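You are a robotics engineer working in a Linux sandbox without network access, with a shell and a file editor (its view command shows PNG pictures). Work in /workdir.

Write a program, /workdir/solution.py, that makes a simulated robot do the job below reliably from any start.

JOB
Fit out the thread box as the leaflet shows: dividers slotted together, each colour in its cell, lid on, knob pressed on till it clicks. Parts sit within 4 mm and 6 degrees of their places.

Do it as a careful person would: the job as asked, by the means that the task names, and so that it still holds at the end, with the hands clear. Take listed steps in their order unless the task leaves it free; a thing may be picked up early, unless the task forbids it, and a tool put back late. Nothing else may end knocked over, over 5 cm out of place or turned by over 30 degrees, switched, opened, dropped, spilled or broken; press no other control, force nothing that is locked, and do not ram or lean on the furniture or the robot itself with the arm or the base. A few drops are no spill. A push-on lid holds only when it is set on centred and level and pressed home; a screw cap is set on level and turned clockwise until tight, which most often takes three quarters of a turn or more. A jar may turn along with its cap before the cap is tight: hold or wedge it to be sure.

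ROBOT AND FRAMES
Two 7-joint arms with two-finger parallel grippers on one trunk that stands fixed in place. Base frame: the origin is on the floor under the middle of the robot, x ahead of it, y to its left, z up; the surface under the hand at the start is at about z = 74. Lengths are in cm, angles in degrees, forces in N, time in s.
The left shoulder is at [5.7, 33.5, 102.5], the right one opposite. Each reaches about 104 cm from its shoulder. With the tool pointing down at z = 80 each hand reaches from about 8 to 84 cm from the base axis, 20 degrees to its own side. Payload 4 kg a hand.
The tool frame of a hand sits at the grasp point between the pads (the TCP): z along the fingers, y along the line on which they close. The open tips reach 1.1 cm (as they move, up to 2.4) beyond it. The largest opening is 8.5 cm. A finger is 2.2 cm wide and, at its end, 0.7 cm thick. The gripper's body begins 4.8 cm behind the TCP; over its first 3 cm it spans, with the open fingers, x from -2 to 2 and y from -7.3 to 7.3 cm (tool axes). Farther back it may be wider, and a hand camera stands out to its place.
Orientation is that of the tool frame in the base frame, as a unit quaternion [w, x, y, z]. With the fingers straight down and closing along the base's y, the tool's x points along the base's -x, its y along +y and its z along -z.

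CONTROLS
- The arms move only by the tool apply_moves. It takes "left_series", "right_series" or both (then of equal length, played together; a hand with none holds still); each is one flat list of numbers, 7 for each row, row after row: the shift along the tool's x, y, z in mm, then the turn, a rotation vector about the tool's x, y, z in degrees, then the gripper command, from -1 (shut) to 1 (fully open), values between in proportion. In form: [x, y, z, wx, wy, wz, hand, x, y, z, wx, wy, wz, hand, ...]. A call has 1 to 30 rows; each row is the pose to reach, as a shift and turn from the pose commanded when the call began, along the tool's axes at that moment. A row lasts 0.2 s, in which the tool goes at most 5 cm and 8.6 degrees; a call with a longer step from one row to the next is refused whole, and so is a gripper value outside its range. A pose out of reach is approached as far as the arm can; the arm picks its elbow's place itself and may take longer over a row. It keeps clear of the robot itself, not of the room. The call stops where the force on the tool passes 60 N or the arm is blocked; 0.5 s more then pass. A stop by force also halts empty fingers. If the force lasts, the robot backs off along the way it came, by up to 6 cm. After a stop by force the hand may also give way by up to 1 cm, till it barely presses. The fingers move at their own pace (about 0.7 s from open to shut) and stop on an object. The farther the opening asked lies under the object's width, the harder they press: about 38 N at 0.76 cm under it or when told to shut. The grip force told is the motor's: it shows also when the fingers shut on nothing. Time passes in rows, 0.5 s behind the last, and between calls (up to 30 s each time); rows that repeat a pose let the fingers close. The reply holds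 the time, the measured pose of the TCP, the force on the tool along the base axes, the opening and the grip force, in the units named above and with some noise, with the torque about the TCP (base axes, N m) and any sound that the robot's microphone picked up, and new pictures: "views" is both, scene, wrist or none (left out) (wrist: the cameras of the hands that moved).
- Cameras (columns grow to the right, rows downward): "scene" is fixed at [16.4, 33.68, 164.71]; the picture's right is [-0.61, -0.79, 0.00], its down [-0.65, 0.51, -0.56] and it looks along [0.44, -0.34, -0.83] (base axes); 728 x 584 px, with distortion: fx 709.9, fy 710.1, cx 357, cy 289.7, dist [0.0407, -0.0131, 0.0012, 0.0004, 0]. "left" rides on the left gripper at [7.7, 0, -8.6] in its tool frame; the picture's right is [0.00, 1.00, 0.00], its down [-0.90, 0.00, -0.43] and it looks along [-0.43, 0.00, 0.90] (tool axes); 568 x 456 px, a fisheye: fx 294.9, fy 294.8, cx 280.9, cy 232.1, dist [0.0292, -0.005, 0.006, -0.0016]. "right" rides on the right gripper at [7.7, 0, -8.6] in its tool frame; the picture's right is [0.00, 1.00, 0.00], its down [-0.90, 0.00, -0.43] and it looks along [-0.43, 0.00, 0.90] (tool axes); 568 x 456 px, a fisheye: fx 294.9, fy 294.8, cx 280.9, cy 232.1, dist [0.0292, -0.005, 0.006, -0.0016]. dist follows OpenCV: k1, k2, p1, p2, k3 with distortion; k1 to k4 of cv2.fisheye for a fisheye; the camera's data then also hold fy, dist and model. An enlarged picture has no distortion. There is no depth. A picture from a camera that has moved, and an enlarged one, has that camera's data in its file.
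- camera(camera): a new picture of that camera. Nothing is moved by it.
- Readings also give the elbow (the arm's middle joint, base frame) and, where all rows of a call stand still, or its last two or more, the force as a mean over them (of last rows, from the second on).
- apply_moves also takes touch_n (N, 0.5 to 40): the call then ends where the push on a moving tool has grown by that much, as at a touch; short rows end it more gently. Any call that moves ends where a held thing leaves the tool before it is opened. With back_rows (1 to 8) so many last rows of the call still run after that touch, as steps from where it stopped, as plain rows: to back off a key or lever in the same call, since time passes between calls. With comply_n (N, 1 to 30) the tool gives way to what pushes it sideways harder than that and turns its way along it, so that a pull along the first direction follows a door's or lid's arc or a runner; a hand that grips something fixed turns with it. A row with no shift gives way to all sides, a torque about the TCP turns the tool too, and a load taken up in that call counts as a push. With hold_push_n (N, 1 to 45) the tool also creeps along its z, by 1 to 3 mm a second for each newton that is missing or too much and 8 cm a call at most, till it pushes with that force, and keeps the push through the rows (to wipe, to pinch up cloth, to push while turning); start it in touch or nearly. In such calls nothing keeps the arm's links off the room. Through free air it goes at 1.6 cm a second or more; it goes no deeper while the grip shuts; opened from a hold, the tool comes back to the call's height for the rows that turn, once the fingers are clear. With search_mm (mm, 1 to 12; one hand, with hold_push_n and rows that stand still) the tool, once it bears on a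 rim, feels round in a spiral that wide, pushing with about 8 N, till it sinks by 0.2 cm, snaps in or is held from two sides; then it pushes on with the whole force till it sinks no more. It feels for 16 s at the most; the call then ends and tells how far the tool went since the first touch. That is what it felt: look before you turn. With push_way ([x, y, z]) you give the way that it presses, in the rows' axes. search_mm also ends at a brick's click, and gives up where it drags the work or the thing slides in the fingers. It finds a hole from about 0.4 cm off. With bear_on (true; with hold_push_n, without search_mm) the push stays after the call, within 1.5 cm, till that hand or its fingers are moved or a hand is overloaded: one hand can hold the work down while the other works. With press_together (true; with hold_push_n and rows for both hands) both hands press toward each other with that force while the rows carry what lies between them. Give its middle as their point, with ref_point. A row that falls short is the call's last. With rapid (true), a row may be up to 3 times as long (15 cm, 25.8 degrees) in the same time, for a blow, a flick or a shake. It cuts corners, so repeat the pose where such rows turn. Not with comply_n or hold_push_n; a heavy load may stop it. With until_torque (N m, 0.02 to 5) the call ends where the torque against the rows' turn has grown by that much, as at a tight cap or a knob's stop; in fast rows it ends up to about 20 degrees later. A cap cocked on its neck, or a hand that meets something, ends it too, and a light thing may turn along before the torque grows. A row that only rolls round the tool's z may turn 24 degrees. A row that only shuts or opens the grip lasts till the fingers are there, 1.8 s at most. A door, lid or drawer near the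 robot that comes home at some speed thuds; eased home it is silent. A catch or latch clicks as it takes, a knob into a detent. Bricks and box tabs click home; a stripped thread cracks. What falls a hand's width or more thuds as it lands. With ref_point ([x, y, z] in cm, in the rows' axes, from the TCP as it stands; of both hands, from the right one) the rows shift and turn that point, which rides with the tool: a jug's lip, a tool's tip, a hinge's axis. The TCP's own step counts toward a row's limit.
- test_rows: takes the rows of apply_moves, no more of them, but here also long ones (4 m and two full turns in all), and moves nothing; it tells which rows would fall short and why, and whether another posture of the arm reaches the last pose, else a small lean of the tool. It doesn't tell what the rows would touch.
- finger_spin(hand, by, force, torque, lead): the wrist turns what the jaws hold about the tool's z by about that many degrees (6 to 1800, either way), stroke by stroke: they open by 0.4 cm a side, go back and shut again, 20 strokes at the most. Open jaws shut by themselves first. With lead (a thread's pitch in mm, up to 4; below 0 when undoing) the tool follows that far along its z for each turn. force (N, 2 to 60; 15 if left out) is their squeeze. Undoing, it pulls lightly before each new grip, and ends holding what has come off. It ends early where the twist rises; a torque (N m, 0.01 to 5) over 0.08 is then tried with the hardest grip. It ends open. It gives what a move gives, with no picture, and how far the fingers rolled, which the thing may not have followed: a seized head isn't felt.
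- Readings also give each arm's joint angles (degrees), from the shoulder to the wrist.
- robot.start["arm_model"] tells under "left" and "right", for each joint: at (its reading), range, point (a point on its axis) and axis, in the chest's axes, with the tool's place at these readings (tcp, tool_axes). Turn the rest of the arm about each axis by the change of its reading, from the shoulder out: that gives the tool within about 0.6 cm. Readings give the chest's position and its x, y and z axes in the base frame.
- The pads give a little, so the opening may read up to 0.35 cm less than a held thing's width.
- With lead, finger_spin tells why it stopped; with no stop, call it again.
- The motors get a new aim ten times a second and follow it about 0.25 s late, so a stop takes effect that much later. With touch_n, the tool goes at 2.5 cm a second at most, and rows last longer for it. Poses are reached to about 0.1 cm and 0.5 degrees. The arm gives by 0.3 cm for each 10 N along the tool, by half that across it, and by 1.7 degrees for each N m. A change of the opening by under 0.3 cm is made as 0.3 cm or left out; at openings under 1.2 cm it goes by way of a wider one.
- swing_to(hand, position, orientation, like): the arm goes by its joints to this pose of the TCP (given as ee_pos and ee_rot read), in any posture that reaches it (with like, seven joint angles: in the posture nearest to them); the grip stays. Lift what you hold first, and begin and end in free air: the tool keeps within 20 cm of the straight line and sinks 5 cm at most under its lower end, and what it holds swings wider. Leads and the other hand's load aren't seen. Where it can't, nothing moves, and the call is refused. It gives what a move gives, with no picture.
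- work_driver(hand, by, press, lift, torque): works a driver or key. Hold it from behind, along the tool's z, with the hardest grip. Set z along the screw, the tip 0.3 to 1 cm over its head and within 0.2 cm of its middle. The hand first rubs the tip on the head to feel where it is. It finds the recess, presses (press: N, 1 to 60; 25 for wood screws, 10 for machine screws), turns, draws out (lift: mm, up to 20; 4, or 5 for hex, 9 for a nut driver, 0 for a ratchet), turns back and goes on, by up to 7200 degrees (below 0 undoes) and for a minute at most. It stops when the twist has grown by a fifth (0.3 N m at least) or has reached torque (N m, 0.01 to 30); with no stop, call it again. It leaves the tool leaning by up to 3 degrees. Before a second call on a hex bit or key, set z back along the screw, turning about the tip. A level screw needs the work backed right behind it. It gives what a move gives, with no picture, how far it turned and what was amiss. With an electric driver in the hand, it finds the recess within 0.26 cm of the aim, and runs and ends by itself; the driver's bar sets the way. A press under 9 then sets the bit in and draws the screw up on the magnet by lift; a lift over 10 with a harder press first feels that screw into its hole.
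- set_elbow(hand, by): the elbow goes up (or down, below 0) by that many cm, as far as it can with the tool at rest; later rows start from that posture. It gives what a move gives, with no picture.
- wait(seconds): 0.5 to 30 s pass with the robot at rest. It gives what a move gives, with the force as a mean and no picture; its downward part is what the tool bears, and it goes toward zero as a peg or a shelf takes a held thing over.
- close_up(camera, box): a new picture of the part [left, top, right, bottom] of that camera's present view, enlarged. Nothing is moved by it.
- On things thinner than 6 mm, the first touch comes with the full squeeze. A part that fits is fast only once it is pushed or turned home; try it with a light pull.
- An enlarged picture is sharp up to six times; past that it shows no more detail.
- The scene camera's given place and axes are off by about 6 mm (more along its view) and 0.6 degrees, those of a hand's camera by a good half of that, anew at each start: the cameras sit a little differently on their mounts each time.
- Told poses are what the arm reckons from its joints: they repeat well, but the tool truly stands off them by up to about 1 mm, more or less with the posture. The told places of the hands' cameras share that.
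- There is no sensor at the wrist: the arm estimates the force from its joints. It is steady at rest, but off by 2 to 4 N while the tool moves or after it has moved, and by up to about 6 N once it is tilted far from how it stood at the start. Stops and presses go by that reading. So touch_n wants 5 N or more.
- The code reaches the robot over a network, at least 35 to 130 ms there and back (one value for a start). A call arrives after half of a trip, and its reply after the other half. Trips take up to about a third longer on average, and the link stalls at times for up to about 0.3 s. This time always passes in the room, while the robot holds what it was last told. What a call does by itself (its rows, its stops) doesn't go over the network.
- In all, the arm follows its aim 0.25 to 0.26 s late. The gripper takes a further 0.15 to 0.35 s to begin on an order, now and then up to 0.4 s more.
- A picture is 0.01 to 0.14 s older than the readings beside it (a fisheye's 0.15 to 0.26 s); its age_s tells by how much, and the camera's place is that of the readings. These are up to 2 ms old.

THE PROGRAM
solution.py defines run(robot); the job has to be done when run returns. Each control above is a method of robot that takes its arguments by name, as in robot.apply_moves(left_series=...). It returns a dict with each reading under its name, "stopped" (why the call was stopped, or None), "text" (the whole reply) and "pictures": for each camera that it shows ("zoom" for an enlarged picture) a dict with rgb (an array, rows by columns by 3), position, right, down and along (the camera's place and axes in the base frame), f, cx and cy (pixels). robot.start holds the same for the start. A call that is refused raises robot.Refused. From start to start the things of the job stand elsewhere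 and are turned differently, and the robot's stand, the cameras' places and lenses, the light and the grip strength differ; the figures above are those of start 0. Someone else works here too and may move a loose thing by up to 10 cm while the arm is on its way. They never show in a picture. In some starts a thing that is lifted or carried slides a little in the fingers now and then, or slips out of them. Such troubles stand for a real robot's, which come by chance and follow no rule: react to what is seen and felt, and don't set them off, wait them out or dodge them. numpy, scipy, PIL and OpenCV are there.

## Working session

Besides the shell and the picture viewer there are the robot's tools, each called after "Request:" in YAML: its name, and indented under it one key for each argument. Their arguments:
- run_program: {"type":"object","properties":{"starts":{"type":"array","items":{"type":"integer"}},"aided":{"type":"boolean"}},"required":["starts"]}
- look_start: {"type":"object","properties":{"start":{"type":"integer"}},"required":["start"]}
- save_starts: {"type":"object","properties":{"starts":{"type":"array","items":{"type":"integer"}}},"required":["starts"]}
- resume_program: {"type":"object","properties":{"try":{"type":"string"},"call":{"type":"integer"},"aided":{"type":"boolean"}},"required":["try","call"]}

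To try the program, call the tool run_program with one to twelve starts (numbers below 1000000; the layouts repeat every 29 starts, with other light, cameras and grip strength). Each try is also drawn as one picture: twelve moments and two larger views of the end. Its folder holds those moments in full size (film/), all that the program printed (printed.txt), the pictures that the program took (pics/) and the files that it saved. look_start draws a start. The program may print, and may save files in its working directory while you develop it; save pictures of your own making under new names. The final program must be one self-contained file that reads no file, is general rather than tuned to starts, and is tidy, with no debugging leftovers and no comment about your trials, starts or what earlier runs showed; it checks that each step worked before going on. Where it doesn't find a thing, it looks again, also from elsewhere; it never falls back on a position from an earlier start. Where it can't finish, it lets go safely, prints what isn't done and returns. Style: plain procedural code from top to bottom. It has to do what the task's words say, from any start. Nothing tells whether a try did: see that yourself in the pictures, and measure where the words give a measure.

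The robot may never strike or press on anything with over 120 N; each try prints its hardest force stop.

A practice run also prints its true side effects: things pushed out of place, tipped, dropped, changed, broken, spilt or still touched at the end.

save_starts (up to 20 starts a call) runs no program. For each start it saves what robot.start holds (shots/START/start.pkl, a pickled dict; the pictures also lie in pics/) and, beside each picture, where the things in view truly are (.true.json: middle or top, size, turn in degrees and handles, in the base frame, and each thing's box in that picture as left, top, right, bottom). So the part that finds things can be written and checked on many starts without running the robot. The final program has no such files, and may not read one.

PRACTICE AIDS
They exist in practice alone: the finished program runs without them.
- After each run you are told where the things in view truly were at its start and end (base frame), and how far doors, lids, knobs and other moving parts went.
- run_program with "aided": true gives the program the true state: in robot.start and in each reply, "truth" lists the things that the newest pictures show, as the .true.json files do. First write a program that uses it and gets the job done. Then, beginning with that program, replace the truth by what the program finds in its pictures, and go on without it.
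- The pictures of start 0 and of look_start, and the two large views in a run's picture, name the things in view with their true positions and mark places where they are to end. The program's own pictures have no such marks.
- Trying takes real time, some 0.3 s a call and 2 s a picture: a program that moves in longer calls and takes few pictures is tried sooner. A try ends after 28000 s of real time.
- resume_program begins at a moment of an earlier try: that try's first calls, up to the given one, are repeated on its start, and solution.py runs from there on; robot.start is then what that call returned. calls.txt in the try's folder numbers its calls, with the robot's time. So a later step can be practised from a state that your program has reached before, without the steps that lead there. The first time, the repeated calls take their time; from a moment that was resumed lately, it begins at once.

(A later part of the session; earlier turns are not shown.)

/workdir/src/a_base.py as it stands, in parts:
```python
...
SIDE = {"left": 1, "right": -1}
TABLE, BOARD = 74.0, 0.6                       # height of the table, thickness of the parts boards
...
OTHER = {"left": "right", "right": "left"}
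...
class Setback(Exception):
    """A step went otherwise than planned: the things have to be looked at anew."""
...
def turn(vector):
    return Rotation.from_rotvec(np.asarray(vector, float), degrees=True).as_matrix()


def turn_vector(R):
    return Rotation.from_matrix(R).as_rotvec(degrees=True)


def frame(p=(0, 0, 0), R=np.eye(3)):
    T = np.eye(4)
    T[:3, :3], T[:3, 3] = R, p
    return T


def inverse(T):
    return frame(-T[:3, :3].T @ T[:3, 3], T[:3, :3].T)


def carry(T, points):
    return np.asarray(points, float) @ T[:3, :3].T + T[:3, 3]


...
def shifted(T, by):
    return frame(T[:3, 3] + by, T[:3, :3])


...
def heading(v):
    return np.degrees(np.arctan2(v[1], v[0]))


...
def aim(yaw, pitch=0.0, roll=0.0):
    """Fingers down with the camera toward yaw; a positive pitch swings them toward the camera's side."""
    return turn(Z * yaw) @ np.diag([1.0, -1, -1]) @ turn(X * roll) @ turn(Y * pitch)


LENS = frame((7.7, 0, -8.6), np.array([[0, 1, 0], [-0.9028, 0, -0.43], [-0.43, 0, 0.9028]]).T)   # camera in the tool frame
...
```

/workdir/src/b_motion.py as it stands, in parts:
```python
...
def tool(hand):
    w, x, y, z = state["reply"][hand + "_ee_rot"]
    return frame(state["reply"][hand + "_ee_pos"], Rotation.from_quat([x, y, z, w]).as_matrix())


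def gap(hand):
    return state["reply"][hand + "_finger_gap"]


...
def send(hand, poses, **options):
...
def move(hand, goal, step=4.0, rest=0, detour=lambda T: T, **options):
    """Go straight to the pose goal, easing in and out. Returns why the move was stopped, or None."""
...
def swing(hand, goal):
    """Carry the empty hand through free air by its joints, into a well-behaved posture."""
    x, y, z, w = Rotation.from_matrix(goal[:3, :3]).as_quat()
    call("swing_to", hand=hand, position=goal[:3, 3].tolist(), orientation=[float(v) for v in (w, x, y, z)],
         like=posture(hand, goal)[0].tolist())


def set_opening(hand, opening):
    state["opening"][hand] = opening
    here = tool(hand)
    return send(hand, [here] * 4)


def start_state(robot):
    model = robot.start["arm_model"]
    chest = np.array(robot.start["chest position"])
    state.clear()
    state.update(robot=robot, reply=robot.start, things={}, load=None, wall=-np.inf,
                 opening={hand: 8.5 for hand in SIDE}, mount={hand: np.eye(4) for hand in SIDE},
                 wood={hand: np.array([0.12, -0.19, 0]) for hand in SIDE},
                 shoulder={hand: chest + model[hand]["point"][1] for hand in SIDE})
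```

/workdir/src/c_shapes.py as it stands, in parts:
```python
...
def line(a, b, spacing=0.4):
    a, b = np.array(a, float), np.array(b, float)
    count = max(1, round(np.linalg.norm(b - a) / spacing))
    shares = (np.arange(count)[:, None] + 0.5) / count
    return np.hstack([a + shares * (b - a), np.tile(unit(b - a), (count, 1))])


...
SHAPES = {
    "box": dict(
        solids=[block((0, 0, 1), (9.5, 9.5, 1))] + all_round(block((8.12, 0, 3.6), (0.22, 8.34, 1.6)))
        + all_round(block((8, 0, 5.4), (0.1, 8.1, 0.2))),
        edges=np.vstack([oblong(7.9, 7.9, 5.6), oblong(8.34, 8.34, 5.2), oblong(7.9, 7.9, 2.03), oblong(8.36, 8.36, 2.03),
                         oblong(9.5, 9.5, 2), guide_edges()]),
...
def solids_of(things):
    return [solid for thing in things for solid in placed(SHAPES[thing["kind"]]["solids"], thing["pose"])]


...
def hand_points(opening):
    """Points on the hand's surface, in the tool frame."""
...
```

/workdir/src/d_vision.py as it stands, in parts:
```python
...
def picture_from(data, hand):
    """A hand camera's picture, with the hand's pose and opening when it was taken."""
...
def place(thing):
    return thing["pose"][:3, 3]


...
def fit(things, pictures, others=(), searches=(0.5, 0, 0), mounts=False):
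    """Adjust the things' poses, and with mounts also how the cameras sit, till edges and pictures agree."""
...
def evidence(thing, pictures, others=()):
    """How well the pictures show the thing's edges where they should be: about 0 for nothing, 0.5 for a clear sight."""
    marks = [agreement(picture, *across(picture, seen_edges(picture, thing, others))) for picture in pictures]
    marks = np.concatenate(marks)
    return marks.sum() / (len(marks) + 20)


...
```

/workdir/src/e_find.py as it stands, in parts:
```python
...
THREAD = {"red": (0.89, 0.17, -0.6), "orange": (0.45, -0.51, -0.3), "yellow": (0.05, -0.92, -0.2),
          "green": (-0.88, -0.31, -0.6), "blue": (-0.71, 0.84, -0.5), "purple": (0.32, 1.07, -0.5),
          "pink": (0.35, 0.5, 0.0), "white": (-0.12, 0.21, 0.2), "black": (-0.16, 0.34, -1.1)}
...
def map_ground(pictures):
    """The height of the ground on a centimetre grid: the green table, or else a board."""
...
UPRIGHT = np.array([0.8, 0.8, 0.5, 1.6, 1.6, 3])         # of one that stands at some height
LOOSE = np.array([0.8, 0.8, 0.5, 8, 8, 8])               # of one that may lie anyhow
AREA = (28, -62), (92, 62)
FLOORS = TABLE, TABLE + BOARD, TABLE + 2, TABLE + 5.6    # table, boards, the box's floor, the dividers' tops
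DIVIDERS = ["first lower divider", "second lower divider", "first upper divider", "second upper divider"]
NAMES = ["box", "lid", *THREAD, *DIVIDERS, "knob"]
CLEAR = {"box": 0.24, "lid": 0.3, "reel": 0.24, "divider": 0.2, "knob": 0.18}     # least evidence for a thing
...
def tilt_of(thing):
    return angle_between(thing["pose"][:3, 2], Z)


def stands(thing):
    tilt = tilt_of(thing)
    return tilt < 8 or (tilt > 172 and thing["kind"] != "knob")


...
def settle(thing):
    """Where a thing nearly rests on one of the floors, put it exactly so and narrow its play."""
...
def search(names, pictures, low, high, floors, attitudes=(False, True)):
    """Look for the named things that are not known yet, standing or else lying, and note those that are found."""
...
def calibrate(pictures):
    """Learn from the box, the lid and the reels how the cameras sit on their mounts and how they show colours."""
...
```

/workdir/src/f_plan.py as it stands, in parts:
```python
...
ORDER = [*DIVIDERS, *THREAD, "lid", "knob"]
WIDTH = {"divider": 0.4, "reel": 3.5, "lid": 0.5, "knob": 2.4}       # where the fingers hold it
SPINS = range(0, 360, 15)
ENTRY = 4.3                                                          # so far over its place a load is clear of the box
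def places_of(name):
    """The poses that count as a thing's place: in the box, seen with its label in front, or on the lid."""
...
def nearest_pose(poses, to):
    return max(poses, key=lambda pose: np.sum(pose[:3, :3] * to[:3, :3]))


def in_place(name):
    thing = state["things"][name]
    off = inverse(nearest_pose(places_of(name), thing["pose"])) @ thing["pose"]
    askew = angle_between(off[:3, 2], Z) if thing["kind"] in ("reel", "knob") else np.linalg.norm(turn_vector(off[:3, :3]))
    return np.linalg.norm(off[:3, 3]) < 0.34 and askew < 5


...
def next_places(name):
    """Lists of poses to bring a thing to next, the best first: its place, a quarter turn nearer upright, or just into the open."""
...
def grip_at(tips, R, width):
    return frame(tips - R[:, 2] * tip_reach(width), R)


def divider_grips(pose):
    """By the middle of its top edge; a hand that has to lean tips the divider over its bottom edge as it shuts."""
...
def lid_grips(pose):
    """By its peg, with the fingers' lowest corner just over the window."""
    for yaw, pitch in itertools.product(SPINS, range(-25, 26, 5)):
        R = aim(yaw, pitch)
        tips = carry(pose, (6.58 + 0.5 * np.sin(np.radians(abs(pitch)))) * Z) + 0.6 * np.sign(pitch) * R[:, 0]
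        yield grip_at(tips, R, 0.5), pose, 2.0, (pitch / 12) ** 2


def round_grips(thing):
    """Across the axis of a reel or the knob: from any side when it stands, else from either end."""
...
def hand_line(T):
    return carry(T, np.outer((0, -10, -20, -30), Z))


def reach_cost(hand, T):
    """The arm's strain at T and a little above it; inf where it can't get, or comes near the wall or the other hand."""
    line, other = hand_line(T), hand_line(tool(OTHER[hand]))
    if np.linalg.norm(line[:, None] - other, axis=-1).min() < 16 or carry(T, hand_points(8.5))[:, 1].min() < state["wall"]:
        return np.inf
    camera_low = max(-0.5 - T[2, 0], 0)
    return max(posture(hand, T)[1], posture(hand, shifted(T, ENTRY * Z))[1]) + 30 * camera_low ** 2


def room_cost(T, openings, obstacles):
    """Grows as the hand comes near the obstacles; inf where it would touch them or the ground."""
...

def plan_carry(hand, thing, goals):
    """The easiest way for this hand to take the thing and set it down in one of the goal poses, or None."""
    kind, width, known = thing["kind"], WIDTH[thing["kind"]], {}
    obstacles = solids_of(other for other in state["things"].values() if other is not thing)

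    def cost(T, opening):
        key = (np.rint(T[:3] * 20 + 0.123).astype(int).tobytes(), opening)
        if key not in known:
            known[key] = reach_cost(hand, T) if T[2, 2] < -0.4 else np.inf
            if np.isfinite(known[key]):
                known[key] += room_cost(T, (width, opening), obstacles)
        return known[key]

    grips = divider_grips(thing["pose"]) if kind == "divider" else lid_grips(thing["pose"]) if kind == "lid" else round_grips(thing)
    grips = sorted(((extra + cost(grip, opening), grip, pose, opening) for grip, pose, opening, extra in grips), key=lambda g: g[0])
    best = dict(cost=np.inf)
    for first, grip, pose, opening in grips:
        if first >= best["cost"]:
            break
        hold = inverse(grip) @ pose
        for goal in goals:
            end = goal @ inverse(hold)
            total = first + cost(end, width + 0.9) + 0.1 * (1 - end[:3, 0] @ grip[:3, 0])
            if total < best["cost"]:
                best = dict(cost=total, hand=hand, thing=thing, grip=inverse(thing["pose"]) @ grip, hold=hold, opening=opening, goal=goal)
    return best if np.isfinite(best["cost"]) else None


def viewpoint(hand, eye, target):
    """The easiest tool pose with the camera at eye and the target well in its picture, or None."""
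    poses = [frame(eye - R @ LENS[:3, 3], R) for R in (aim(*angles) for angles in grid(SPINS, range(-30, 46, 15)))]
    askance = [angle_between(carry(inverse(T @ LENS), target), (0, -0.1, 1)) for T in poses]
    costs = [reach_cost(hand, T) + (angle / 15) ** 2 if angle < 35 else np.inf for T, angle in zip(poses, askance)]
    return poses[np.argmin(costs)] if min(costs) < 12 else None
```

```bash
cd /workdir; python3 - <<'EOF'
p='src/f_plan.py'; s=open(p).read()
a=s.index('def plan_carry'); b=s.index('def viewpoint')
s=s[:a]+'''def pose_costs(hand, thing):
    """A function that tells how hard a tool pose is for this hand, with the thing between fingers that open so far."""
    obstacles, known = solids_of(other for other in state["things"].values() if other is not thing), {}

    def cost(T, opening):
        key = (np.rint(T[:3] * 20 + 0.123).astype(int).tobytes(), opening)
        if key not in known:
            known[key] = reach_cost(hand, T) if T[2, 2] < -0.4 else np.inf
            if np.isfinite(known[key]):
                known[key] += room_cost(T, (WIDTH[thing["kind"]], opening), obstacles)
        return known[key]
    return cost


def best_goal(cost, thing, hold, goals, start):
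    """The cost of the easiest of the goal poses for a thing held like this by a tool now at start, and that pose."""
    ends = [goal @ inverse(hold) for goal in goals]
    costs = [cost(end, WIDTH[thing["kind"]] + 0.9) + 0.2 * np.linalg.norm(end[:3, 0] - start[:3, 0]) for end in ends]
    return min(costs), goals[np.argmin(costs)]


def plan_carry(hand, thing, goals):
    """The easiest way for this hand to take the thing and set it down in one of the goal poses; its cost is inf if there is none."""
    kind, cost = thing["kind"], pose_costs(hand, thing)
    grips = divider_grips(thing["pose"]) if kind == "divider" else lid_grips(thing["pose"]) if kind == "lid" else round_grips(thing)
    grips = sorted(((extra + cost(grip, opening), grip, pose, opening) for grip, pose, opening, extra in grips), key=lambda g: g[0])
    best = dict(cost=np.inf)
    for first, grip, pose, opening in grips:
        if first >= best["cost"]:
            break
        hold = inverse(grip) @ pose
        total = first + best_goal(cost, thing, hold, goals, grip)[0]
        if total < best["cost"]:
            best = dict(cost=total, hand=hand, thing=thing, grip=inverse(thing["pose"]) @ grip, hold=hold, opening=opening, goals=goals)
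    return best


'''+s[b:]
open(p,'w').write(s)
EOF
cat > src/g_look.py <<'EOF'


# ---------------------------------------------------------------- getting about and looking

VIEWS = [((60, 12, 108), -80, 0), ((42, 10, 106), 0, 25), ((64, 8, 108), -20, 25),       # the left camera's place, yaw and pitch
         ((70, 32, 108), 0, 25), ((46, 38, 108), 0, 25), ((58, 32, 108), 75, 15)]
VIEW_SHIFTS = [(0, 0, 0), (-3, 4, -4), (3, -3, -3)]


def is_held(thing):
    return bool(state["load"]) and state["load"]["thing"] is thing


def aloft(hand, T):
    """T, raised till the hand and its load pass over everything."""
    points, load = hand_points(round(state["opening"][hand], 1)), state["load"]
    if load and load["hand"] == hand:
        points = np.vstack([points, carry(load["hold"], SHAPES[load["thing"]["kind"]]["edges"][:, :3])])
    tops = [carry(thing["pose"], SHAPES[thing["kind"]]["edges"][:, :3])[:, 2].max() for thing in state["things"].values() if not is_held(thing)]
    return shifted(T, Z * max(max([TABLE + 7.2, *tops]) + 1.4 - carry(T, points)[:, 2].min(), 0))


def expect_free(stopped):
    load = state["load"]
    if load and gap(load["hand"]) < 0.4 * WIDTH[load["thing"]["kind"]]:
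        state["load"] = None
        state["things"].pop(load["name"])
        raise Setback(f"the {load['name']} slipped out of the fingers")
    if stopped:
        raise Setback(stopped)


def rise(hand):
    clear = aloft(hand, tool(hand))
    if clear[2, 3] > tool(hand)[2, 3] + 0.3:
        expect_free(move(hand, clear, step=1.5))


def travel(hand, goal):
    """Rise clear of everything and go to the pose goal, or to just above it."""
    rise(hand)
    goal = aloft(hand, goal)
    if not np.allclose(goal, tool(hand), atol=[0.02, 0.02, 0.02, 0.3]):
        expect_free(move(hand, goal, rest=1, detour=functools.partial(aloft, hand)))


def open_wide(hand):
    rise(hand)
    if state["opening"][hand] < 8.5:
        set_opening(hand, 8.5)


def parking(hand):
    return frame((44, 31 * SIDE[hand], 102), aim(0))


def photo(hand):
    return picture_from(call("camera", camera=hand)["pictures"][hand], hand)


def watch_box(hand):
    """Take the idle hand out of the way, to where its camera sees the box and what is held over it from the side."""
    box = place(state["things"]["box"])
    pose = viewpoint(hand, box + (-20, 29 * SIDE[hand], 30), box + 8 * Z, alone=True)
    open_wide(hand)
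    travel(hand, parking(hand) if pose is None else pose)


def look_from(eyes, target):
    """Pictures of the target from those of the eyes that the hand on its side can reach."""
    hand, pictures = near_hand(np.mean([target, *eyes], 0)), []
    watch_box(OTHER[hand])
    open_wide(hand)
    for eye in eyes:
        pose = viewpoint(hand, eye, target) if eye[0] < 82 else None
        if pose is not None:
            travel(hand, pose)
            pictures.append(photo(hand))
    return pictures


def near_hand(point):
    return "left" if point[1] > place(state["things"]["box"])[1] else "right"


def survey(shift):
    """Pictures of the whole table, by the hands that are free."""
    pictures = []
    for hand in sorted(SIDE, key=lambda hand: tool(hand)[2, 3]):
        travel(hand, parking(hand))
    for hand, side in SIDE.items():
        if not (state["load"] and state["load"]["hand"] == hand):
            open_wide(hand)
            for eye, yaw, pitch in VIEWS:
                R = aim(side * yaw, pitch)
                travel(hand, frame(np.add(eye, shift) * (1, side, 1) - R @ LENS[:3, 3], R))
                pictures.append(photo(hand))
            travel(hand, parking(hand))
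    return pictures


def contents():
    """The things in and on the box."""
    into_box = inverse(state["things"]["box"]["pose"])
    return {name: thing for name, thing in state["things"].items()
            if name != "box" and not is_held(thing) and abs(carry(into_box, place(thing))[:2]).max() < 8}


def move_box(pose):
    change = pose @ inverse(state["things"]["box"]["pose"])
    for thing in [state["things"]["box"], *contents().values()]:
        thing["pose"] = change @ thing["pose"]


def refit(name, pictures, play=None):
    """Bring what is known of a thing's pose up to date; False if the pictures don't show it there."""
    thing = state["things"][name]
    trial = dict(thing, play=thing["play"] if play is None else play)
    others = [other for other in state["things"].values() if other is not thing]
    fit([trial], pictures, others, searches=(0.7, 0.25, 0, 0))
    if evidence(trial, pictures, others) < 0.8 * CLEAR[thing["kind"]]:
        return False
    settle(trial)
    if name == "box":
        move_box(trial["pose"])
    thing.update(trial)
    return True


def find_box_again(pictures):
    """Look for a box that has been shifted; what it holds has gone along with it."""
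    things = state["things"]
    state["things"] = {}
    search(["box"], pictures, *AREA, FLOORS)
    found, state["things"] = state["things"].get("box"), things
    if not found:
        raise Setback("the box is not to be seen")
    move_box(nearest_pose([found["pose"], found["pose"] @ frame(R=turn(Z * 180))], things["box"]["pose"]))
    state["front_known"] = False


def take_stock(shift):
    """Survey the table: check the things that are known and look for the others."""
    things, pictures = state["things"], survey(shift)
    first = "box" not in things
    if first:
        calibrate(pictures)
        if "box" not in things:
            raise Setback("the box is not to be seen")
    elif not refit("box", pictures):
        find_box_again(pictures)
    covered = "lid" in contents()
    doubted = [name for name in things if not is_held(things[name]) and not (covered and name in ORDER[:-2] and in_place(name))]
    lost = [name for name in doubted if name != "box" and not refit(name, pictures)]
    hidden_in_place = {name: things[name] for name in lost if name in DIVIDERS and in_place(name)}
    for name in lost:
        del things[name]
    search(NAMES, pictures, *AREA, FLOORS[:2])
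    search(NAMES, pictures, place(things["box"])[:2] - 12, place(things["box"])[:2] + 12, FLOORS[2:])
    things.update({name: thing for name, thing in hidden_in_place.items() if name not in things})
    if first:
        map_ground(pictures)
        state["wall"] = min(place(thing)[1] - 9 * (thing["kind"] == "lid") for thing in things.values()) - 11
        for pair in (DIVIDERS[:2], DIVIDERS[2:]):
            if all(name in things for name in pair):
                things.update(zip(pair, sorted((things[name] for name in pair), key=lambda thing: place(thing)[0])))


def find_front():
    """Turn the box's frame so that its front is the side with the label."""
    box = state["things"]["box"]
    options = [dict(box, pose=box["pose"] @ frame(R=turn(Z * half))) for half in (0, 180)]
    pictures = []
    for aside in (0, 8, -8):
        for option in options:
            eye, label = carry(option["pose"], [(aside, -25, 24), (0, -9.5, 1)])
            pictures += look_from([eye], label) if eye[0] < 82 else []
        front, back = (max(label_marks(pictures, option), default=0.45) for option in options)
        if abs(front - back) > 0.3:
            box["pose"], state["front_known"] = options[int(back > front)]["pose"], True
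            return
    raise Setback("the box's label is not to be seen")


def inspect(name):
    """Make out how a small or tumbled thing lies, from close by on several sides."""
    things = state["things"]
    middle = place(things[name])
    pictures = look_from([middle + turn(Z * bearing) @ (8, 0, 21) for bearing in (60, 180, 300)], middle)
    if len(pictures) > 1:
        floors = [floor for floor in FLOORS if 0 < middle[2] - floor < 4]
        del things[name]
        search([name], pictures, middle[:2] - 5, middle[:2] + 5, floors, attitudes=[True])
    if name not in things:
        raise Setback(f"the {name} is no longer where it was")
EOF
cat > src/h_job.py <<'EOF'


# ---------------------------------------------------------------- the job

IN_HAND = np.array([0.6, 0.05, 0.6, 1, 8, 1])            # play of a held thing, along the tool's axes
TOUCH = {"divider": 12, "reel": 8, "lid": 10, "knob": 7}     # force at which a thing counts as set down


def lower(hand, goal, touch):
    """Go down to the pose goal till something is touched; how far above it the hand has stopped."""
    move(hand, goal, step=0.45, touch_n=touch)
    expect_free(None)
    return tool(hand)[2, 3] - goal[2, 3]


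def make_plan(name):
    thing = state["things"][name]
    hand = near_hand(place(thing))
    for hand in (hand, OTHER[hand]):
        watch_box(OTHER[hand])
        plans = []
        for goals in next_places(name):
            plans.append(plan_carry(hand, thing, goals))
            if plans[-1]["cost"] < 6:
                break
        plan = min(plans, key=lambda plan: plan["cost"])
        if np.isfinite(plan["cost"]):
            return dict(plan, name=name, final=stands(thing))
    raise Setback(f"no hand can get at the {name}")


def take(name):
    """Pick a thing up, looking at it from above and once more just before the fingers go round it."""
    things = state["things"]
    if name == "knob" or not stands(things[name]):
        inspect(name)
    plan = make_plan(name)
    hand, thing = plan["hand"], plan["thing"]
    rise(hand)
    set_opening(hand, plan["opening"])
    travel(hand, thing["pose"] @ plan["grip"])
    pictures = [photo(hand)]
    if not refit(name, pictures):
        raise Setback(f"the {name} is no longer where it was")
    if lower(hand, shifted(thing["pose"] @ plan["grip"], 2.4 * Z), 8) > 0.4 or not refit(name, [photo(hand)]):
        raise Setback(f"the {name} is no longer where it was")
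    grip = thing["pose"] @ plan["grip"]
    move(hand, shifted(grip, 2.2 * Z))
    if lower(hand, grip, 8) > 0.25:
        raise Setback(f"the fingers met something at the {name}")
    set_opening(hand, 0)
    if not 0.45 * WIDTH[thing["kind"]] < gap(hand) < WIDTH[thing["kind"]] + 0.3:
        set_opening(hand, plan["opening"])
        raise Setback(f"the fingers missed the {name}")
    state["load"] = plan
    rise(hand)


def refit_hold(pictures):
    """See how the load sits between the fingers now."""
    load = state["load"]
    thing, T = load["thing"], tool(load["hand"])
    others = [other for other in state["things"].values() if other is not thing]
    trial = dict(thing, play=IN_HAND, axes=T[:3, :3])
    fit([trial], pictures, others, searches=(0.6, 0.25, 0, 0))
    if evidence(trial, pictures, others) > 0.6 * CLEAR[thing["kind"]]:
        thing["pose"], load["hold"] = trial["pose"], inverse(T) @ trial["pose"]


def end_pose():
    """The tool pose that puts the load where it is to go."""
    load = state["load"]
    hand, thing = load["hand"], load["thing"]
    goals = places_of(load["name"]) if load["final"] else load["goals"]
    return best_goal(pose_costs(hand, thing), thing, load["hold"], goals, tool(hand))[1] @ inverse(load["hold"])


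def put():
    """Set the load down, aiming by both cameras, and check where it has ended."""
    load = state["load"]
    hand, name, thing = load["hand"], load["name"], load["thing"]
    base = "lid" if name == "knob" else "box"
    watch_box(OTHER[hand])
    for _ in range(5):
        travel(hand, end_pose())
        pictures = [photo(hand), photo(OTHER[hand])]
        expect_free(None)
        if load["final"] and not refit(base, pictures):
            raise Setback(f"the {base} is no longer where it was")
        refit_hold(pictures)
        end = end_pose()
        if np.allclose(end[:3, :3], tool(hand)[:3, :3], atol=0.2) and np.allclose(end[:2, 3], tool(hand)[:2, 3], atol=2.5):
            entry = shifted(end, Z * (ENTRY if load["final"] and name != "knob" else 1.5))
            if lower(hand, entry, 8) < 0.4 and lower(hand, shifted(end, -0.15 * Z), TOUCH[thing["kind"]]) < 0.45:
                break
    else:
        raise Setback(f"the {name} does not go down into its place")
    state["load"] = None
    set_opening(hand, gap(hand) + 1.1)
    rise(hand)
    pictures = [photo(hand), photo(OTHER[hand])]
    if not ((not load["final"] or refit(base, pictures)) and refit(name, pictures, UPRIGHT if load["final"] else LOOSE)):
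        raise Setback(f"the {name} is not where it was set down")


def check_contents():
    """Look into the full box from two sides before it is shut."""
    middle = place(state["things"]["box"]) + 6 * Z
    pictures = look_from([middle + (-7, 7, 22), middle + (-7, -5, 22)], middle)
    if pictures and not all([refit(name, pictures) for name in ("box", *THREAD)]):
        raise Setback("something in the box has moved")


def press_knob():
    """Press on the knob with the shut fingers till it clicks."""
    knob = state["things"]["knob"]
    top, options = carry(knob["pose"], 1.03 * Z), []
    for hand, yaw, pitch in itertools.product(SIDE, SPINS, range(-25, 26, 5)):
        R = aim(yaw, pitch)
        T = grip_at(top + R @ (0.9 * np.sign(pitch), 0, 0), R, 0)
        options.append((reach_cost(hand, T) + (pitch / 10) ** 2, hand, T))
    _, hand, T = min(options, key=lambda option: option[0])
    rise(hand)
    set_opening(hand, 0)
    travel(hand, T)
    lower(hand, shifted(T, -0.3 * Z), 6)
    for force in (27, 34):
        send(hand, [tool(hand)] * 10, hold_push_n=force, push_way=(-T[2, :3]).tolist())
        if "snap" in state["reply"]["text"]:
            state["clicked"] = True
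            break
    move(hand, shifted(tool(hand), 5 * Z), step=1)
    if not (refit("knob", [photo(hand), photo(OTHER[hand])], UPRIGHT) and state["clicked"]):
        raise Setback("the knob has not clicked on")


def not_done():
    things = state["things"]
    for number, name in enumerate(ORDER):
        if name not in things or "box" not in things or is_held(things[name]) or not in_place(name):
            return ORDER[number:]
    return []


def next_step():
    """Do the next thing that the leaflet asks for."""
    left = not_done()
    if state["load"]:
        put()
    elif not state["front_known"]:
        find_front()
    elif not left:
        press_knob()
    elif left[0] not in state["things"]:
        raise Setback(f"the {left[0]} is not to be seen")
    elif left[0] == "lid" and not state["contents_checked"]:
        state["contents_checked"] = True
        check_contents()
    else:
        take(left[0])


def run(robot):
    start_state(robot)
    for hand in SIDE:
        swing(hand, parking(hand))
    setbacks, look_anew = 0, True
    for _ in range(90):
        if setbacks > 5 or (state["clicked"] and not not_done()):
            break
        try:
            if look_anew:
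                take_stock(VIEW_SHIFTS[setbacks % len(VIEW_SHIFTS)])
            look_anew = False
            next_step()
        except Setback as setback:
            print(f"Setback: {setback}.")
            setbacks, look_anew = setbacks + 1, True
    for hand in sorted(SIDE, key=lambda hand: tool(hand)[2, 3]):
        travel(hand, parking(hand))
    left = not_done() + ["pressing the knob on"] * (not state["clicked"])
    print("Not done: " + ", ".join(left) + "." if left else "The thread box is fitted out.")
EOF
python3 - <<'EOF'
p='src/f_plan.py'; s=open(p).read()
s=s.replace('''def reach_cost(hand, T):''','''def reach_cost(hand, T, alone=False):''')
s=s.replace('''    line, other = hand_line(T), hand_line(tool(OTHER[hand]))
    if np.linalg.norm(line[:, None] - other, axis=-1).min() < 16 or carry''','''    apart = np.linalg.norm(hand_line(T)[:, None] - hand_line(tool(OTHER[hand])), axis=-1).min()
    if (apart < 16 and not alone) or carry''')
s=s.replace("def viewpoint(hand, eye, target):","def viewpoint(hand, eye, target, alone=False):").replace("reach_cost(hand, T) + (angle","reach_cost(hand, T, alone) + (angle")
open(p,'w').write(s)
p='src/b_motion.py'; s=open(p).read()
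s=s.replace("load=None, wall=-np.inf,","load=None, wall=-np.inf,\n                 front_known=False, contents_checked=False, clicked=False,")
open(p,'w').write(s)
EOF
cat > src/dev_log.py <<'EOF'

import sys as _sys, pickle as _pickle, time as _time, traceback as _tb
np.set_printoptions(precision=2,suppress=True,linewidth=250)
_log=open('trace.txt','w'); _call=call; _n=[0]; _truth={}; _rec=[]
def note(*a): print(*a,file=_log,flush=True)
def call(name,**kw):
    r=_call(name,**kw); _n[0]+=1
    if name=='camera':
        if r.get('truth') is not None: _truth[kw['camera']]=(_n[0],r['truth'])
        return r
    hand=kw.get('hand') or ('left' if 'left_series' in kw else 'right' if 'right_series' in kw else state.get('_h','left')); state['_h']=hand
    T=tool(hand); f=_sys._getframe(1); st=[]
    while f and len(st)<6:
        if f.f_code.co_name not in('send','move','w','<module>','run','next_step','_run_code','_run_module_as_main'): st.append(f.f_code.co_name)
        f=f.f_back
    o={k:v for k,v in kw.items() if k not in('left_series','right_series','position','orientation','like','hand','push_way')}
    note(f"#{_n[0]} t{r['time_s']:.0f} {'<'.join(st[:2])} {hand[0]} n{len(kw.get(hand+'_series',[]))//7} {o or ''} p{r[hand+'_ee_pos']} y{heading(np.cross(Z,T[:3,1])):.0f}p{np.degrees(np.arcsin(T[2,0])):.0f}r{np.degrees(np.arcsin(T[2,1])):.0f} F{r[hand+'_ft_force']} g{gap(hand)} q{[round(v) for v in r[hand+'_joint angles']]}", r['stopped'] or '', ' '.join(l for l in r['text'].split('\n') if l and not l.startswith(('time_s','left','right','chest','stopped'))))
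    return r
def _cmp(name,t):
    k=t['kind']; c=carry(t['pose'],(0,0,{'box':2.8,'lid':3.6}.get(k,0)))
    s=f"{name} {c} y{heading(t['pose'][:3,0]):.1f} t{tilt_of(t):.1f}"
    C=[(n,v) for n,tr in _truth.values() for v in tr if (name+' reel'==v['name'] if k=='reel' else k in v['name'] and not(k=='lid' and 'knob' in v['name']))]
    if C:
        C=[x for x in C if x[0]>=_n[0]-1] or C
        n,v=min(C,key=lambda x:np.linalg.norm(c-x[1]['centre'])+(1e-3*(_n[0]-x[0])))
        s+=f" | err{c-v['centre']} y{v['yaw']} t{v['tilt']}"+(' OLD' if n<_n[0]-1 else '')
    return s
_photo=photo
def photo(hand):
    p=_photo(hand); p['n']=_n[0]
    _rec.append(dict(n=_n[0],hand=hand,reply={k:v for k,v in state['reply'].items() if k not in('pictures','text')},data={k:v for k,v in state['reply']['pictures'][hand].items() if k!='rgb'},
       state=_pickle.dumps({k:v for k,v in state.items() if k not in('robot','reply','ground')})))
    return p
_refit=refit
def refit(name,pictures,play=None):
    t=state['things'][name]; b=t['pose']; ok=_refit(name,pictures,play)
    if len(pictures)<5 or not ok: note('   refit',[p['n'] for p in pictures][:3],'OK' if ok else 'FAILED',f"ev{evidence(t,pictures,state['things'].values()):.2f} moved{np.linalg.norm(t['pose'][:3,3]-b[:3,3]):.2f}",_cmp(name,t))
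    return ok
_rh=refit_hold
def refit_hold(pictures):
    L=state['load']; b=L['hold']; pre=_cmp(L['name'],L['thing']); e0=evidence(L['thing'],pictures,state['things'].values()); r=_rh(pictures)
    note('   hold',[p['n'] for p in pictures],f"ev{e0:.2f}>{evidence(L['thing'],pictures,state['things'].values()):.2f} d{L['hold'][:3,3]-b[:3,3]}{turn_vector(L['hold'][:3,:3]@b[:3,:3].T)} before",pre.split('|')[-1],'after',_cmp(L['name'],L['thing']))
    return r
_ts=take_stock
def take_stock(*a):
    _ts(*a); note('STOCK',[n for n in NAMES if n not in state['things']],'missing; wall',state['wall'])
    for n,t in state['things'].items(): note('    ',_cmp(n,t),f"ev{t['evidence']:.2f}")
_mp=make_plan
def make_plan(name):
    p=_mp(name); note(f"PLAN {name} {p['hand']} cost {p['cost']:.1f} final {p['final']} from",_cmp(name,p['thing'])); return p
_lm=label_marks
def label_marks(*a):
    r=_lm(*a); note('   label',np.array(r)); return r
_S=Setback.__init__
def _si(self,*a): _S(self,*a); note('SETBACK',*a)
Setback.__init__=_si
_run=run
def run(robot):
    t0=_time.time()
    try: _run(robot)
    except Exception: note(_tb.format_exc()); print(_tb.format_exc()[-600:])
    note('END',round(_time.time()-t0),'s'); _pickle.dump(dict(rec=_rec,ground=state.get('ground')),open('rec.pkl','wb'))
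EOF
cat > mk.sh <<'EOF'
#!/bin/bash
cd /workdir; cat src/a_base.py src/b_motion.py src/c_shapes.py src/d_vision.py src/e_find.py src/f_plan.py src/g_look.py src/h_job.py > solution.py
[ "$1" = final ] || cat src/dev_log.py >> solution.py
python3 -m pyflakes solution.py 2>/dev/null | grep -v redefinition; python3 -m py_compile solution.py; wc -l solution.py
EOF
chmod +x mk.sh; ./mk.sh
```

```text
1412 solution.py
```

Request:
run_program:
  starts: [0,5,11,19]
  aided: true

```text
start 0: the program ran to its end; ended at 349 s after 157 calls; force stops 0; side effects: thr divider2 is still touched; picture: runs/017_start0/film.png
truly, at the start (base frame, cm): thread box middle [63.0, -8.0, 76.8], turned -74.0 degrees; slotted divider middle [69.9, 23.2, 76.4], turned -90.0 degrees; slotted divider middle [73.7, 23.2, 76.4], turned -90.0 degrees; slotted divider middle [77.5, 23.2, 76.4], turned -90.0 degrees; slotted divider middle [81.3, 23.2, 76.4], turned -90.0 degrees; red reel middle [53.2, 9.4, 77.5], turned -90.0 degrees; orange reel middle [59.6, 25.8, 77.5], turned 0.0 degrees; yellow reel middle [55.0, 34.3, 77.5], turned -169.0 degrees; green reel middle [55.6, -38.0, 77.5], turned -174.0 degrees; blue reel middle [65.3, 34.0, 77.5], turned -30.0 degrees; purple reel middle [54.6, -28.1, 77.5], turned -119.0 degrees; pink reel middle [63.3, 19.9, 77.5], turned -90.0 degrees; white reel middle [54.5, 18.1, 77.5], turned 87.0 degrees; black reel middle [52.5, 27.4, 77.5], turned 43.0 degrees; window lid middle [69.7, -36.3, 78.2], turned -86.0 degrees; lid knob middle [51.7, -47.2, 75.7], turned 43.0 degrees
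truly, at the end (base frame, cm): thread box middle [41.6, 31.6, 79.8], turned -87.0 degrees; slotted divider middle [40.8, 30.9, 80.8], turned -90.0 degrees; slotted divider middle [38.7, 31.5, 79.8], turned -87.0 degrees; slotted divider middle [43.5, 31.0, 99.5], turned 0.0 degrees; slotted divider middle [80.9, 23.3, 76.4], turned -90.0 degrees; red reel middle [52.9, 9.3, 77.5], turned -90.0 degrees; orange reel middle [59.2, 25.8, 77.5], turned 1.0 degrees; yellow reel middle [54.5, 34.3, 77.5], turned -169.0 degrees; green reel middle [55.6, -38.0, 77.5], turned -174.0 degrees; blue reel middle [64.8, 34.0, 77.5], turned -29.0 degrees; purple reel middle [54.6, -28.1, 77.5], turned -119.0 degrees; pink reel middle [62.9, 19.9, 77.5], turned -90.0 degrees; white reel middle [54.1, 18.0, 77.5], turned 88.0 degrees; black reel middle [52.1, 27.3, 77.5], turned 43.0 degrees; window lid middle [69.7, -36.3, 78.2], turned -86.0 degrees; lid knob middle [51.7, -47.2, 75.7], turned 43.0 degrees
Setback: the box is no longer where it was.
Setback: the box is not to be seen.
Setback: the box is not to be seen.
Setback: the box is not to be seen.
Setback: the box is not to be seen.
Setback: the box is not to be seen.
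Not done: first upper divider, second upper divider, red, orange, yellow, green, blue, purple, pink, white, black, lid, knob, pressing the knob on.

start 5: the program ran to its end; ended at 949 s after 480 calls; force stops 0; side effects: pressed on wallx- with the arm or base; picture: runs/017_start5/film.png
truly, at the start (base frame, cm): thread box middle [64.2, -1.6, 76.8], turned -92.0 degrees; slotted divider middle [64.9, 28.2, 76.4], turned -90.0 degrees; slotted divider middle [68.7, 28.2, 76.4], turned -90.0 degrees; slotted divider middle [72.5, 28.2, 76.4], turned -90.0 degrees; slotted divider middle [76.3, 28.2, 76.4], turned -90.0 degrees; red reel middle [51.6, 31.3, 77.5], turned 86.0 degrees; orange reel middle [56.6, 38.6, 77.5], turned 65.0 degrees; yellow reel middle [42.9, 38.6, 75.7], turned 85.0 degrees; green reel middle [51.1, -47.0, 75.7], turned -1.0 degrees; blue reel middle [53.4, 15.9, 77.5], turned -140.0 degrees; purple reel middle [54.8, -28.3, 77.5], turned 98.0 degrees; pink reel middle [54.2, 25.3, 77.5], turned -159.0 degrees; white reel middle [47.8, 23.6, 77.5], turned -13.0 degrees; black reel middle [58.3, 31.5, 77.5], turned -90.0 degrees; window lid middle [72.3, -33.4, 78.2], turned 79.0 degrees; lid knob middle [50.0, -26.9, 75.7], turned -117.0 degrees
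truly, at the end (base frame, cm): thread box middle [64.3, -1.5, 76.8], turned -92.0 degrees; slotted divider middle [67.1, -1.6, 77.8], turned -92.0 degrees; slotted divider middle [61.7, -1.4, 77.8], turned -92.0 degrees; slotted divider middle [64.3, -4.3, 77.8], turned -2.0 degrees; slotted divider middle [64.5, 1.2, 77.8], turned -2.0 degrees; red reel middle [70.0, 3.6, 78.9], turned 70.0 degrees; orange reel middle [69.8, -1.7, 78.9], turned 47.0 degrees; yellow reel middle [69.7, -7.2, 78.9], turned -46.0 degrees; green reel middle [51.1, -47.0, 75.7], turned -1.0 degrees; blue reel middle [53.0, 15.9, 77.5], turned -140.0 degrees; purple reel middle [54.8, -28.3, 77.5], turned 98.0 degrees; pink reel middle [53.9, 25.3, 77.5], turned -159.0 degrees; white reel middle [47.5, 23.7, 77.5], turned -13.0 degrees; black reel middle [58.0, 31.5, 77.5], turned -90.0 degrees; window lid middle [72.3, -33.4, 78.2], turned 79.0 degrees; lid knob middle [50.0, -26.9, 75.7], turned -117.0 degrees
Setback: stopped in row 15 (right hand): the arm was blocked (upper arm on something outside); the commanded pose is now the measured one.
Setback: stopped in row 10 (right hand): the arm was blocked (upper arm on something outside); the commanded pose is now the measured one.
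Setback: stopped in row 11 (right hand): the arm was blocked (upper arm on something outside); the commanded pose is now the measured one.
Setback: stopped in row 9 (right hand): the arm was blocked (upper arm on something outside); the commanded pose is now the measured one.
Setback: stopped in row 9 (right hand): the arm was blocked (upper arm on something outside); the commanded pose is now the measured one.
Setback: stopped in row 8 (right hand): the arm was blocked (upper arm on something outside); the commanded pose is now the measured one.
Not done: green, blue, purple, pink, white, black, lid, knob, pressing the knob on.

start 11: the program ran to its end; ended at 989 s after 466 calls; force stops 0; side effects: none; picture: runs/017_start11/film.png
truly, at the start (base frame, cm): thread box middle [65.5, 6.6, 76.8], turned -93.0 degrees; slotted divider middle [69.9, 33.2, 76.4], turned -90.0 degrees; slotted divider middle [73.7, 33.2, 76.4], turned -90.0 degrees; slotted divider middle [77.5, 33.2, 76.4], turned -90.0 degrees; slotted divider middle [81.3, 33.2, 76.4], turned -90.0 degrees; red reel middle [55.8, 36.5, 77.5], turned -90.0 degrees; orange reel middle [63.6, 39.8, 77.5], turned 42.0 degrees; yellow reel middle [55.8, 43.2, 77.5], turned -90.0 degrees; green reel middle [56.3, -34.0, 77.5], turned -76.0 degrees; blue reel middle [64.3, 20.3, 77.5], turned -59.0 degrees; purple reel middle [57.4, -10.5, 77.5], turned 104.0 degrees; pink reel middle [57.1, 29.1, 77.5], turned 28.0 degrees; white reel middle [54.3, 22.8, 77.5], turned -98.0 degrees; black reel middle [64.2, 33.7, 77.5], turned 108.0 degrees; window lid middle [73.3, -25.6, 78.2], turned -96.0 degrees; lid knob middle [54.3, -21.9, 75.7], turned 91.0 degrees
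truly, at the end (base frame, cm): thread box middle [65.3, 6.3, 76.8], turned -93.0 degrees; slotted divider middle [68.0, 6.1, 77.8], turned -93.0 degrees; slotted divider middle [62.6, 6.3, 77.8], turned -93.0 degrees; slotted divider middle [65.2, 3.5, 77.8], turned -2.0 degrees; slotted divider middle [65.4, 8.8, 77.8], turned -3.0 degrees; red reel middle [71.1, 11.5, 78.9], turned -123.0 degrees; orange reel middle [70.8, 6.1, 78.9], turned 39.0 degrees; yellow reel middle [70.5, 0.7, 78.9], turned -79.0 degrees; green reel middle [56.3, -34.0, 77.5], turned -76.0 degrees; blue reel middle [64.3, 20.3, 77.5], turned -59.0 degrees; purple reel middle [57.4, -10.5, 77.5], turned 104.0 degrees; pink reel middle [57.0, 29.1, 77.5], turned 28.0 degrees; white reel middle [54.3, 22.8, 77.5], turned -98.0 degrees; black reel middle [64.2, 33.7, 77.5], turned 108.0 degrees; window lid middle [73.3, -25.6, 78.2], turned -96.0 degrees; lid knob middle [54.3, -21.9, 75.7], turned 91.0 degrees
Setback: the second lower divider does not go down into its place.
Setback: the second upper divider is not to be seen.
Setback: stopped in row 11 (right hand): the arm was blocked (upper arm on something outside); the commanded pose is now the measured one.
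Setback: stopped in row 7 (right hand): the arm was blocked (upper arm on something outside); the commanded pose is now the measured one.
Setback: stopped in row 6 (right hand): the arm was blocked (upper arm on something outside); the commanded pose is now the measured one.
Setback: no hand can get at the first lower divider.
Not done: first lower divider, second lower divider, first upper divider, second upper divider, red, orange, yellow, green, blue, purple, pink, white, black, lid, knob, pressing the knob on.

start 19: the program ran to its end; ended at 671 s after 296 calls; force stops 0; side effects: thr divider3 is still touched; picture: runs/017_start19/film.png
truly, at the start (base frame, cm): thread box middle [72.0, -6.3, 76.8], turned -87.0 degrees; slotted divider middle [74.9, 23.2, 76.4], turned -90.0 degrees; slotted divider middle [78.7, 23.2, 76.4], turned -90.0 degrees; slotted divider middle [82.5, 23.2, 76.4], turned -90.0 degrees; slotted divider middle [86.3, 23.2, 76.4], turned -90.0 degrees; red reel middle [58.6, 26.3, 77.5], turned -44.0 degrees; orange reel middle [67.9, 28.6, 77.5], turned -127.0 degrees; yellow reel middle [69.7, 18.9, 77.5], turned 59.0 degrees; green reel middle [60.3, -37.3, 77.5], turned -109.0 degrees; blue reel middle [61.7, 11.7, 77.5], turned 156.0 degrees; purple reel middle [62.4, -22.9, 77.5], turned 160.0 degrees; pink reel middle [62.3, 18.4, 77.5], turned -57.0 degrees; white reel middle [52.3, 20.0, 75.7], turned -90.0 degrees; black reel middle [68.3, 12.7, 77.5], turned -107.0 degrees; window lid middle [77.6, -40.6, 78.2], turned 178.0 degrees; lid knob middle [61.9, -46.4, 75.7], turned 177.0 degrees
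truly, at the end (base frame, cm): thread box middle [72.3, -6.6, 76.8], turned -89.0 degrees; slotted divider middle [75.1, -6.7, 77.8], turned -89.0 degrees; slotted divider middle [69.6, -6.7, 77.8], turned -89.0 degrees; slotted divider middle [72.4, -9.4, 77.8], turned 1.0 degrees; slotted divider middle [43.7, 31.0, 99.5], turned 0.0 degrees; red reel middle [57.7, 26.8, 77.5], turned -46.0 degrees; orange reel middle [67.0, 28.9, 77.5], turned -129.0 degrees; yellow reel middle [68.6, 19.1, 77.5], turned 57.0 degrees; green reel middle [60.3, -37.3, 77.5], turned -109.0 degrees; blue reel middle [60.5, 12.1, 77.5], turned 154.0 degrees; purple reel middle [62.4, -22.9, 77.5], turned 160.0 degrees; pink reel middle [61.2, 18.8, 77.5], turned -58.0 degrees; white reel middle [52.3, 20.0, 75.7], turned -90.0 degrees; black reel middle [67.1, 12.9, 77.5], turned -109.0 degrees; window lid middle [77.6, -40.6, 78.2], turned 178.0 degrees; lid knob middle [61.9, -46.4, 75.7], turned 177.0 degrees
Setback: the first upper divider slipped out of the fingers.
Setback: the first upper divider is not to be seen.
Setback: the second upper divider does not go down into its place.
Setback: the second upper divider does not go down into its place.
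Setback: the second upper divider does not go down into its place.
Setback: the second upper divider does not go down into its place.
Not done: second upper divider, red, orange, yellow, green, blue, purple, pink, white, black, lid, knob, pressing the knob on.
```

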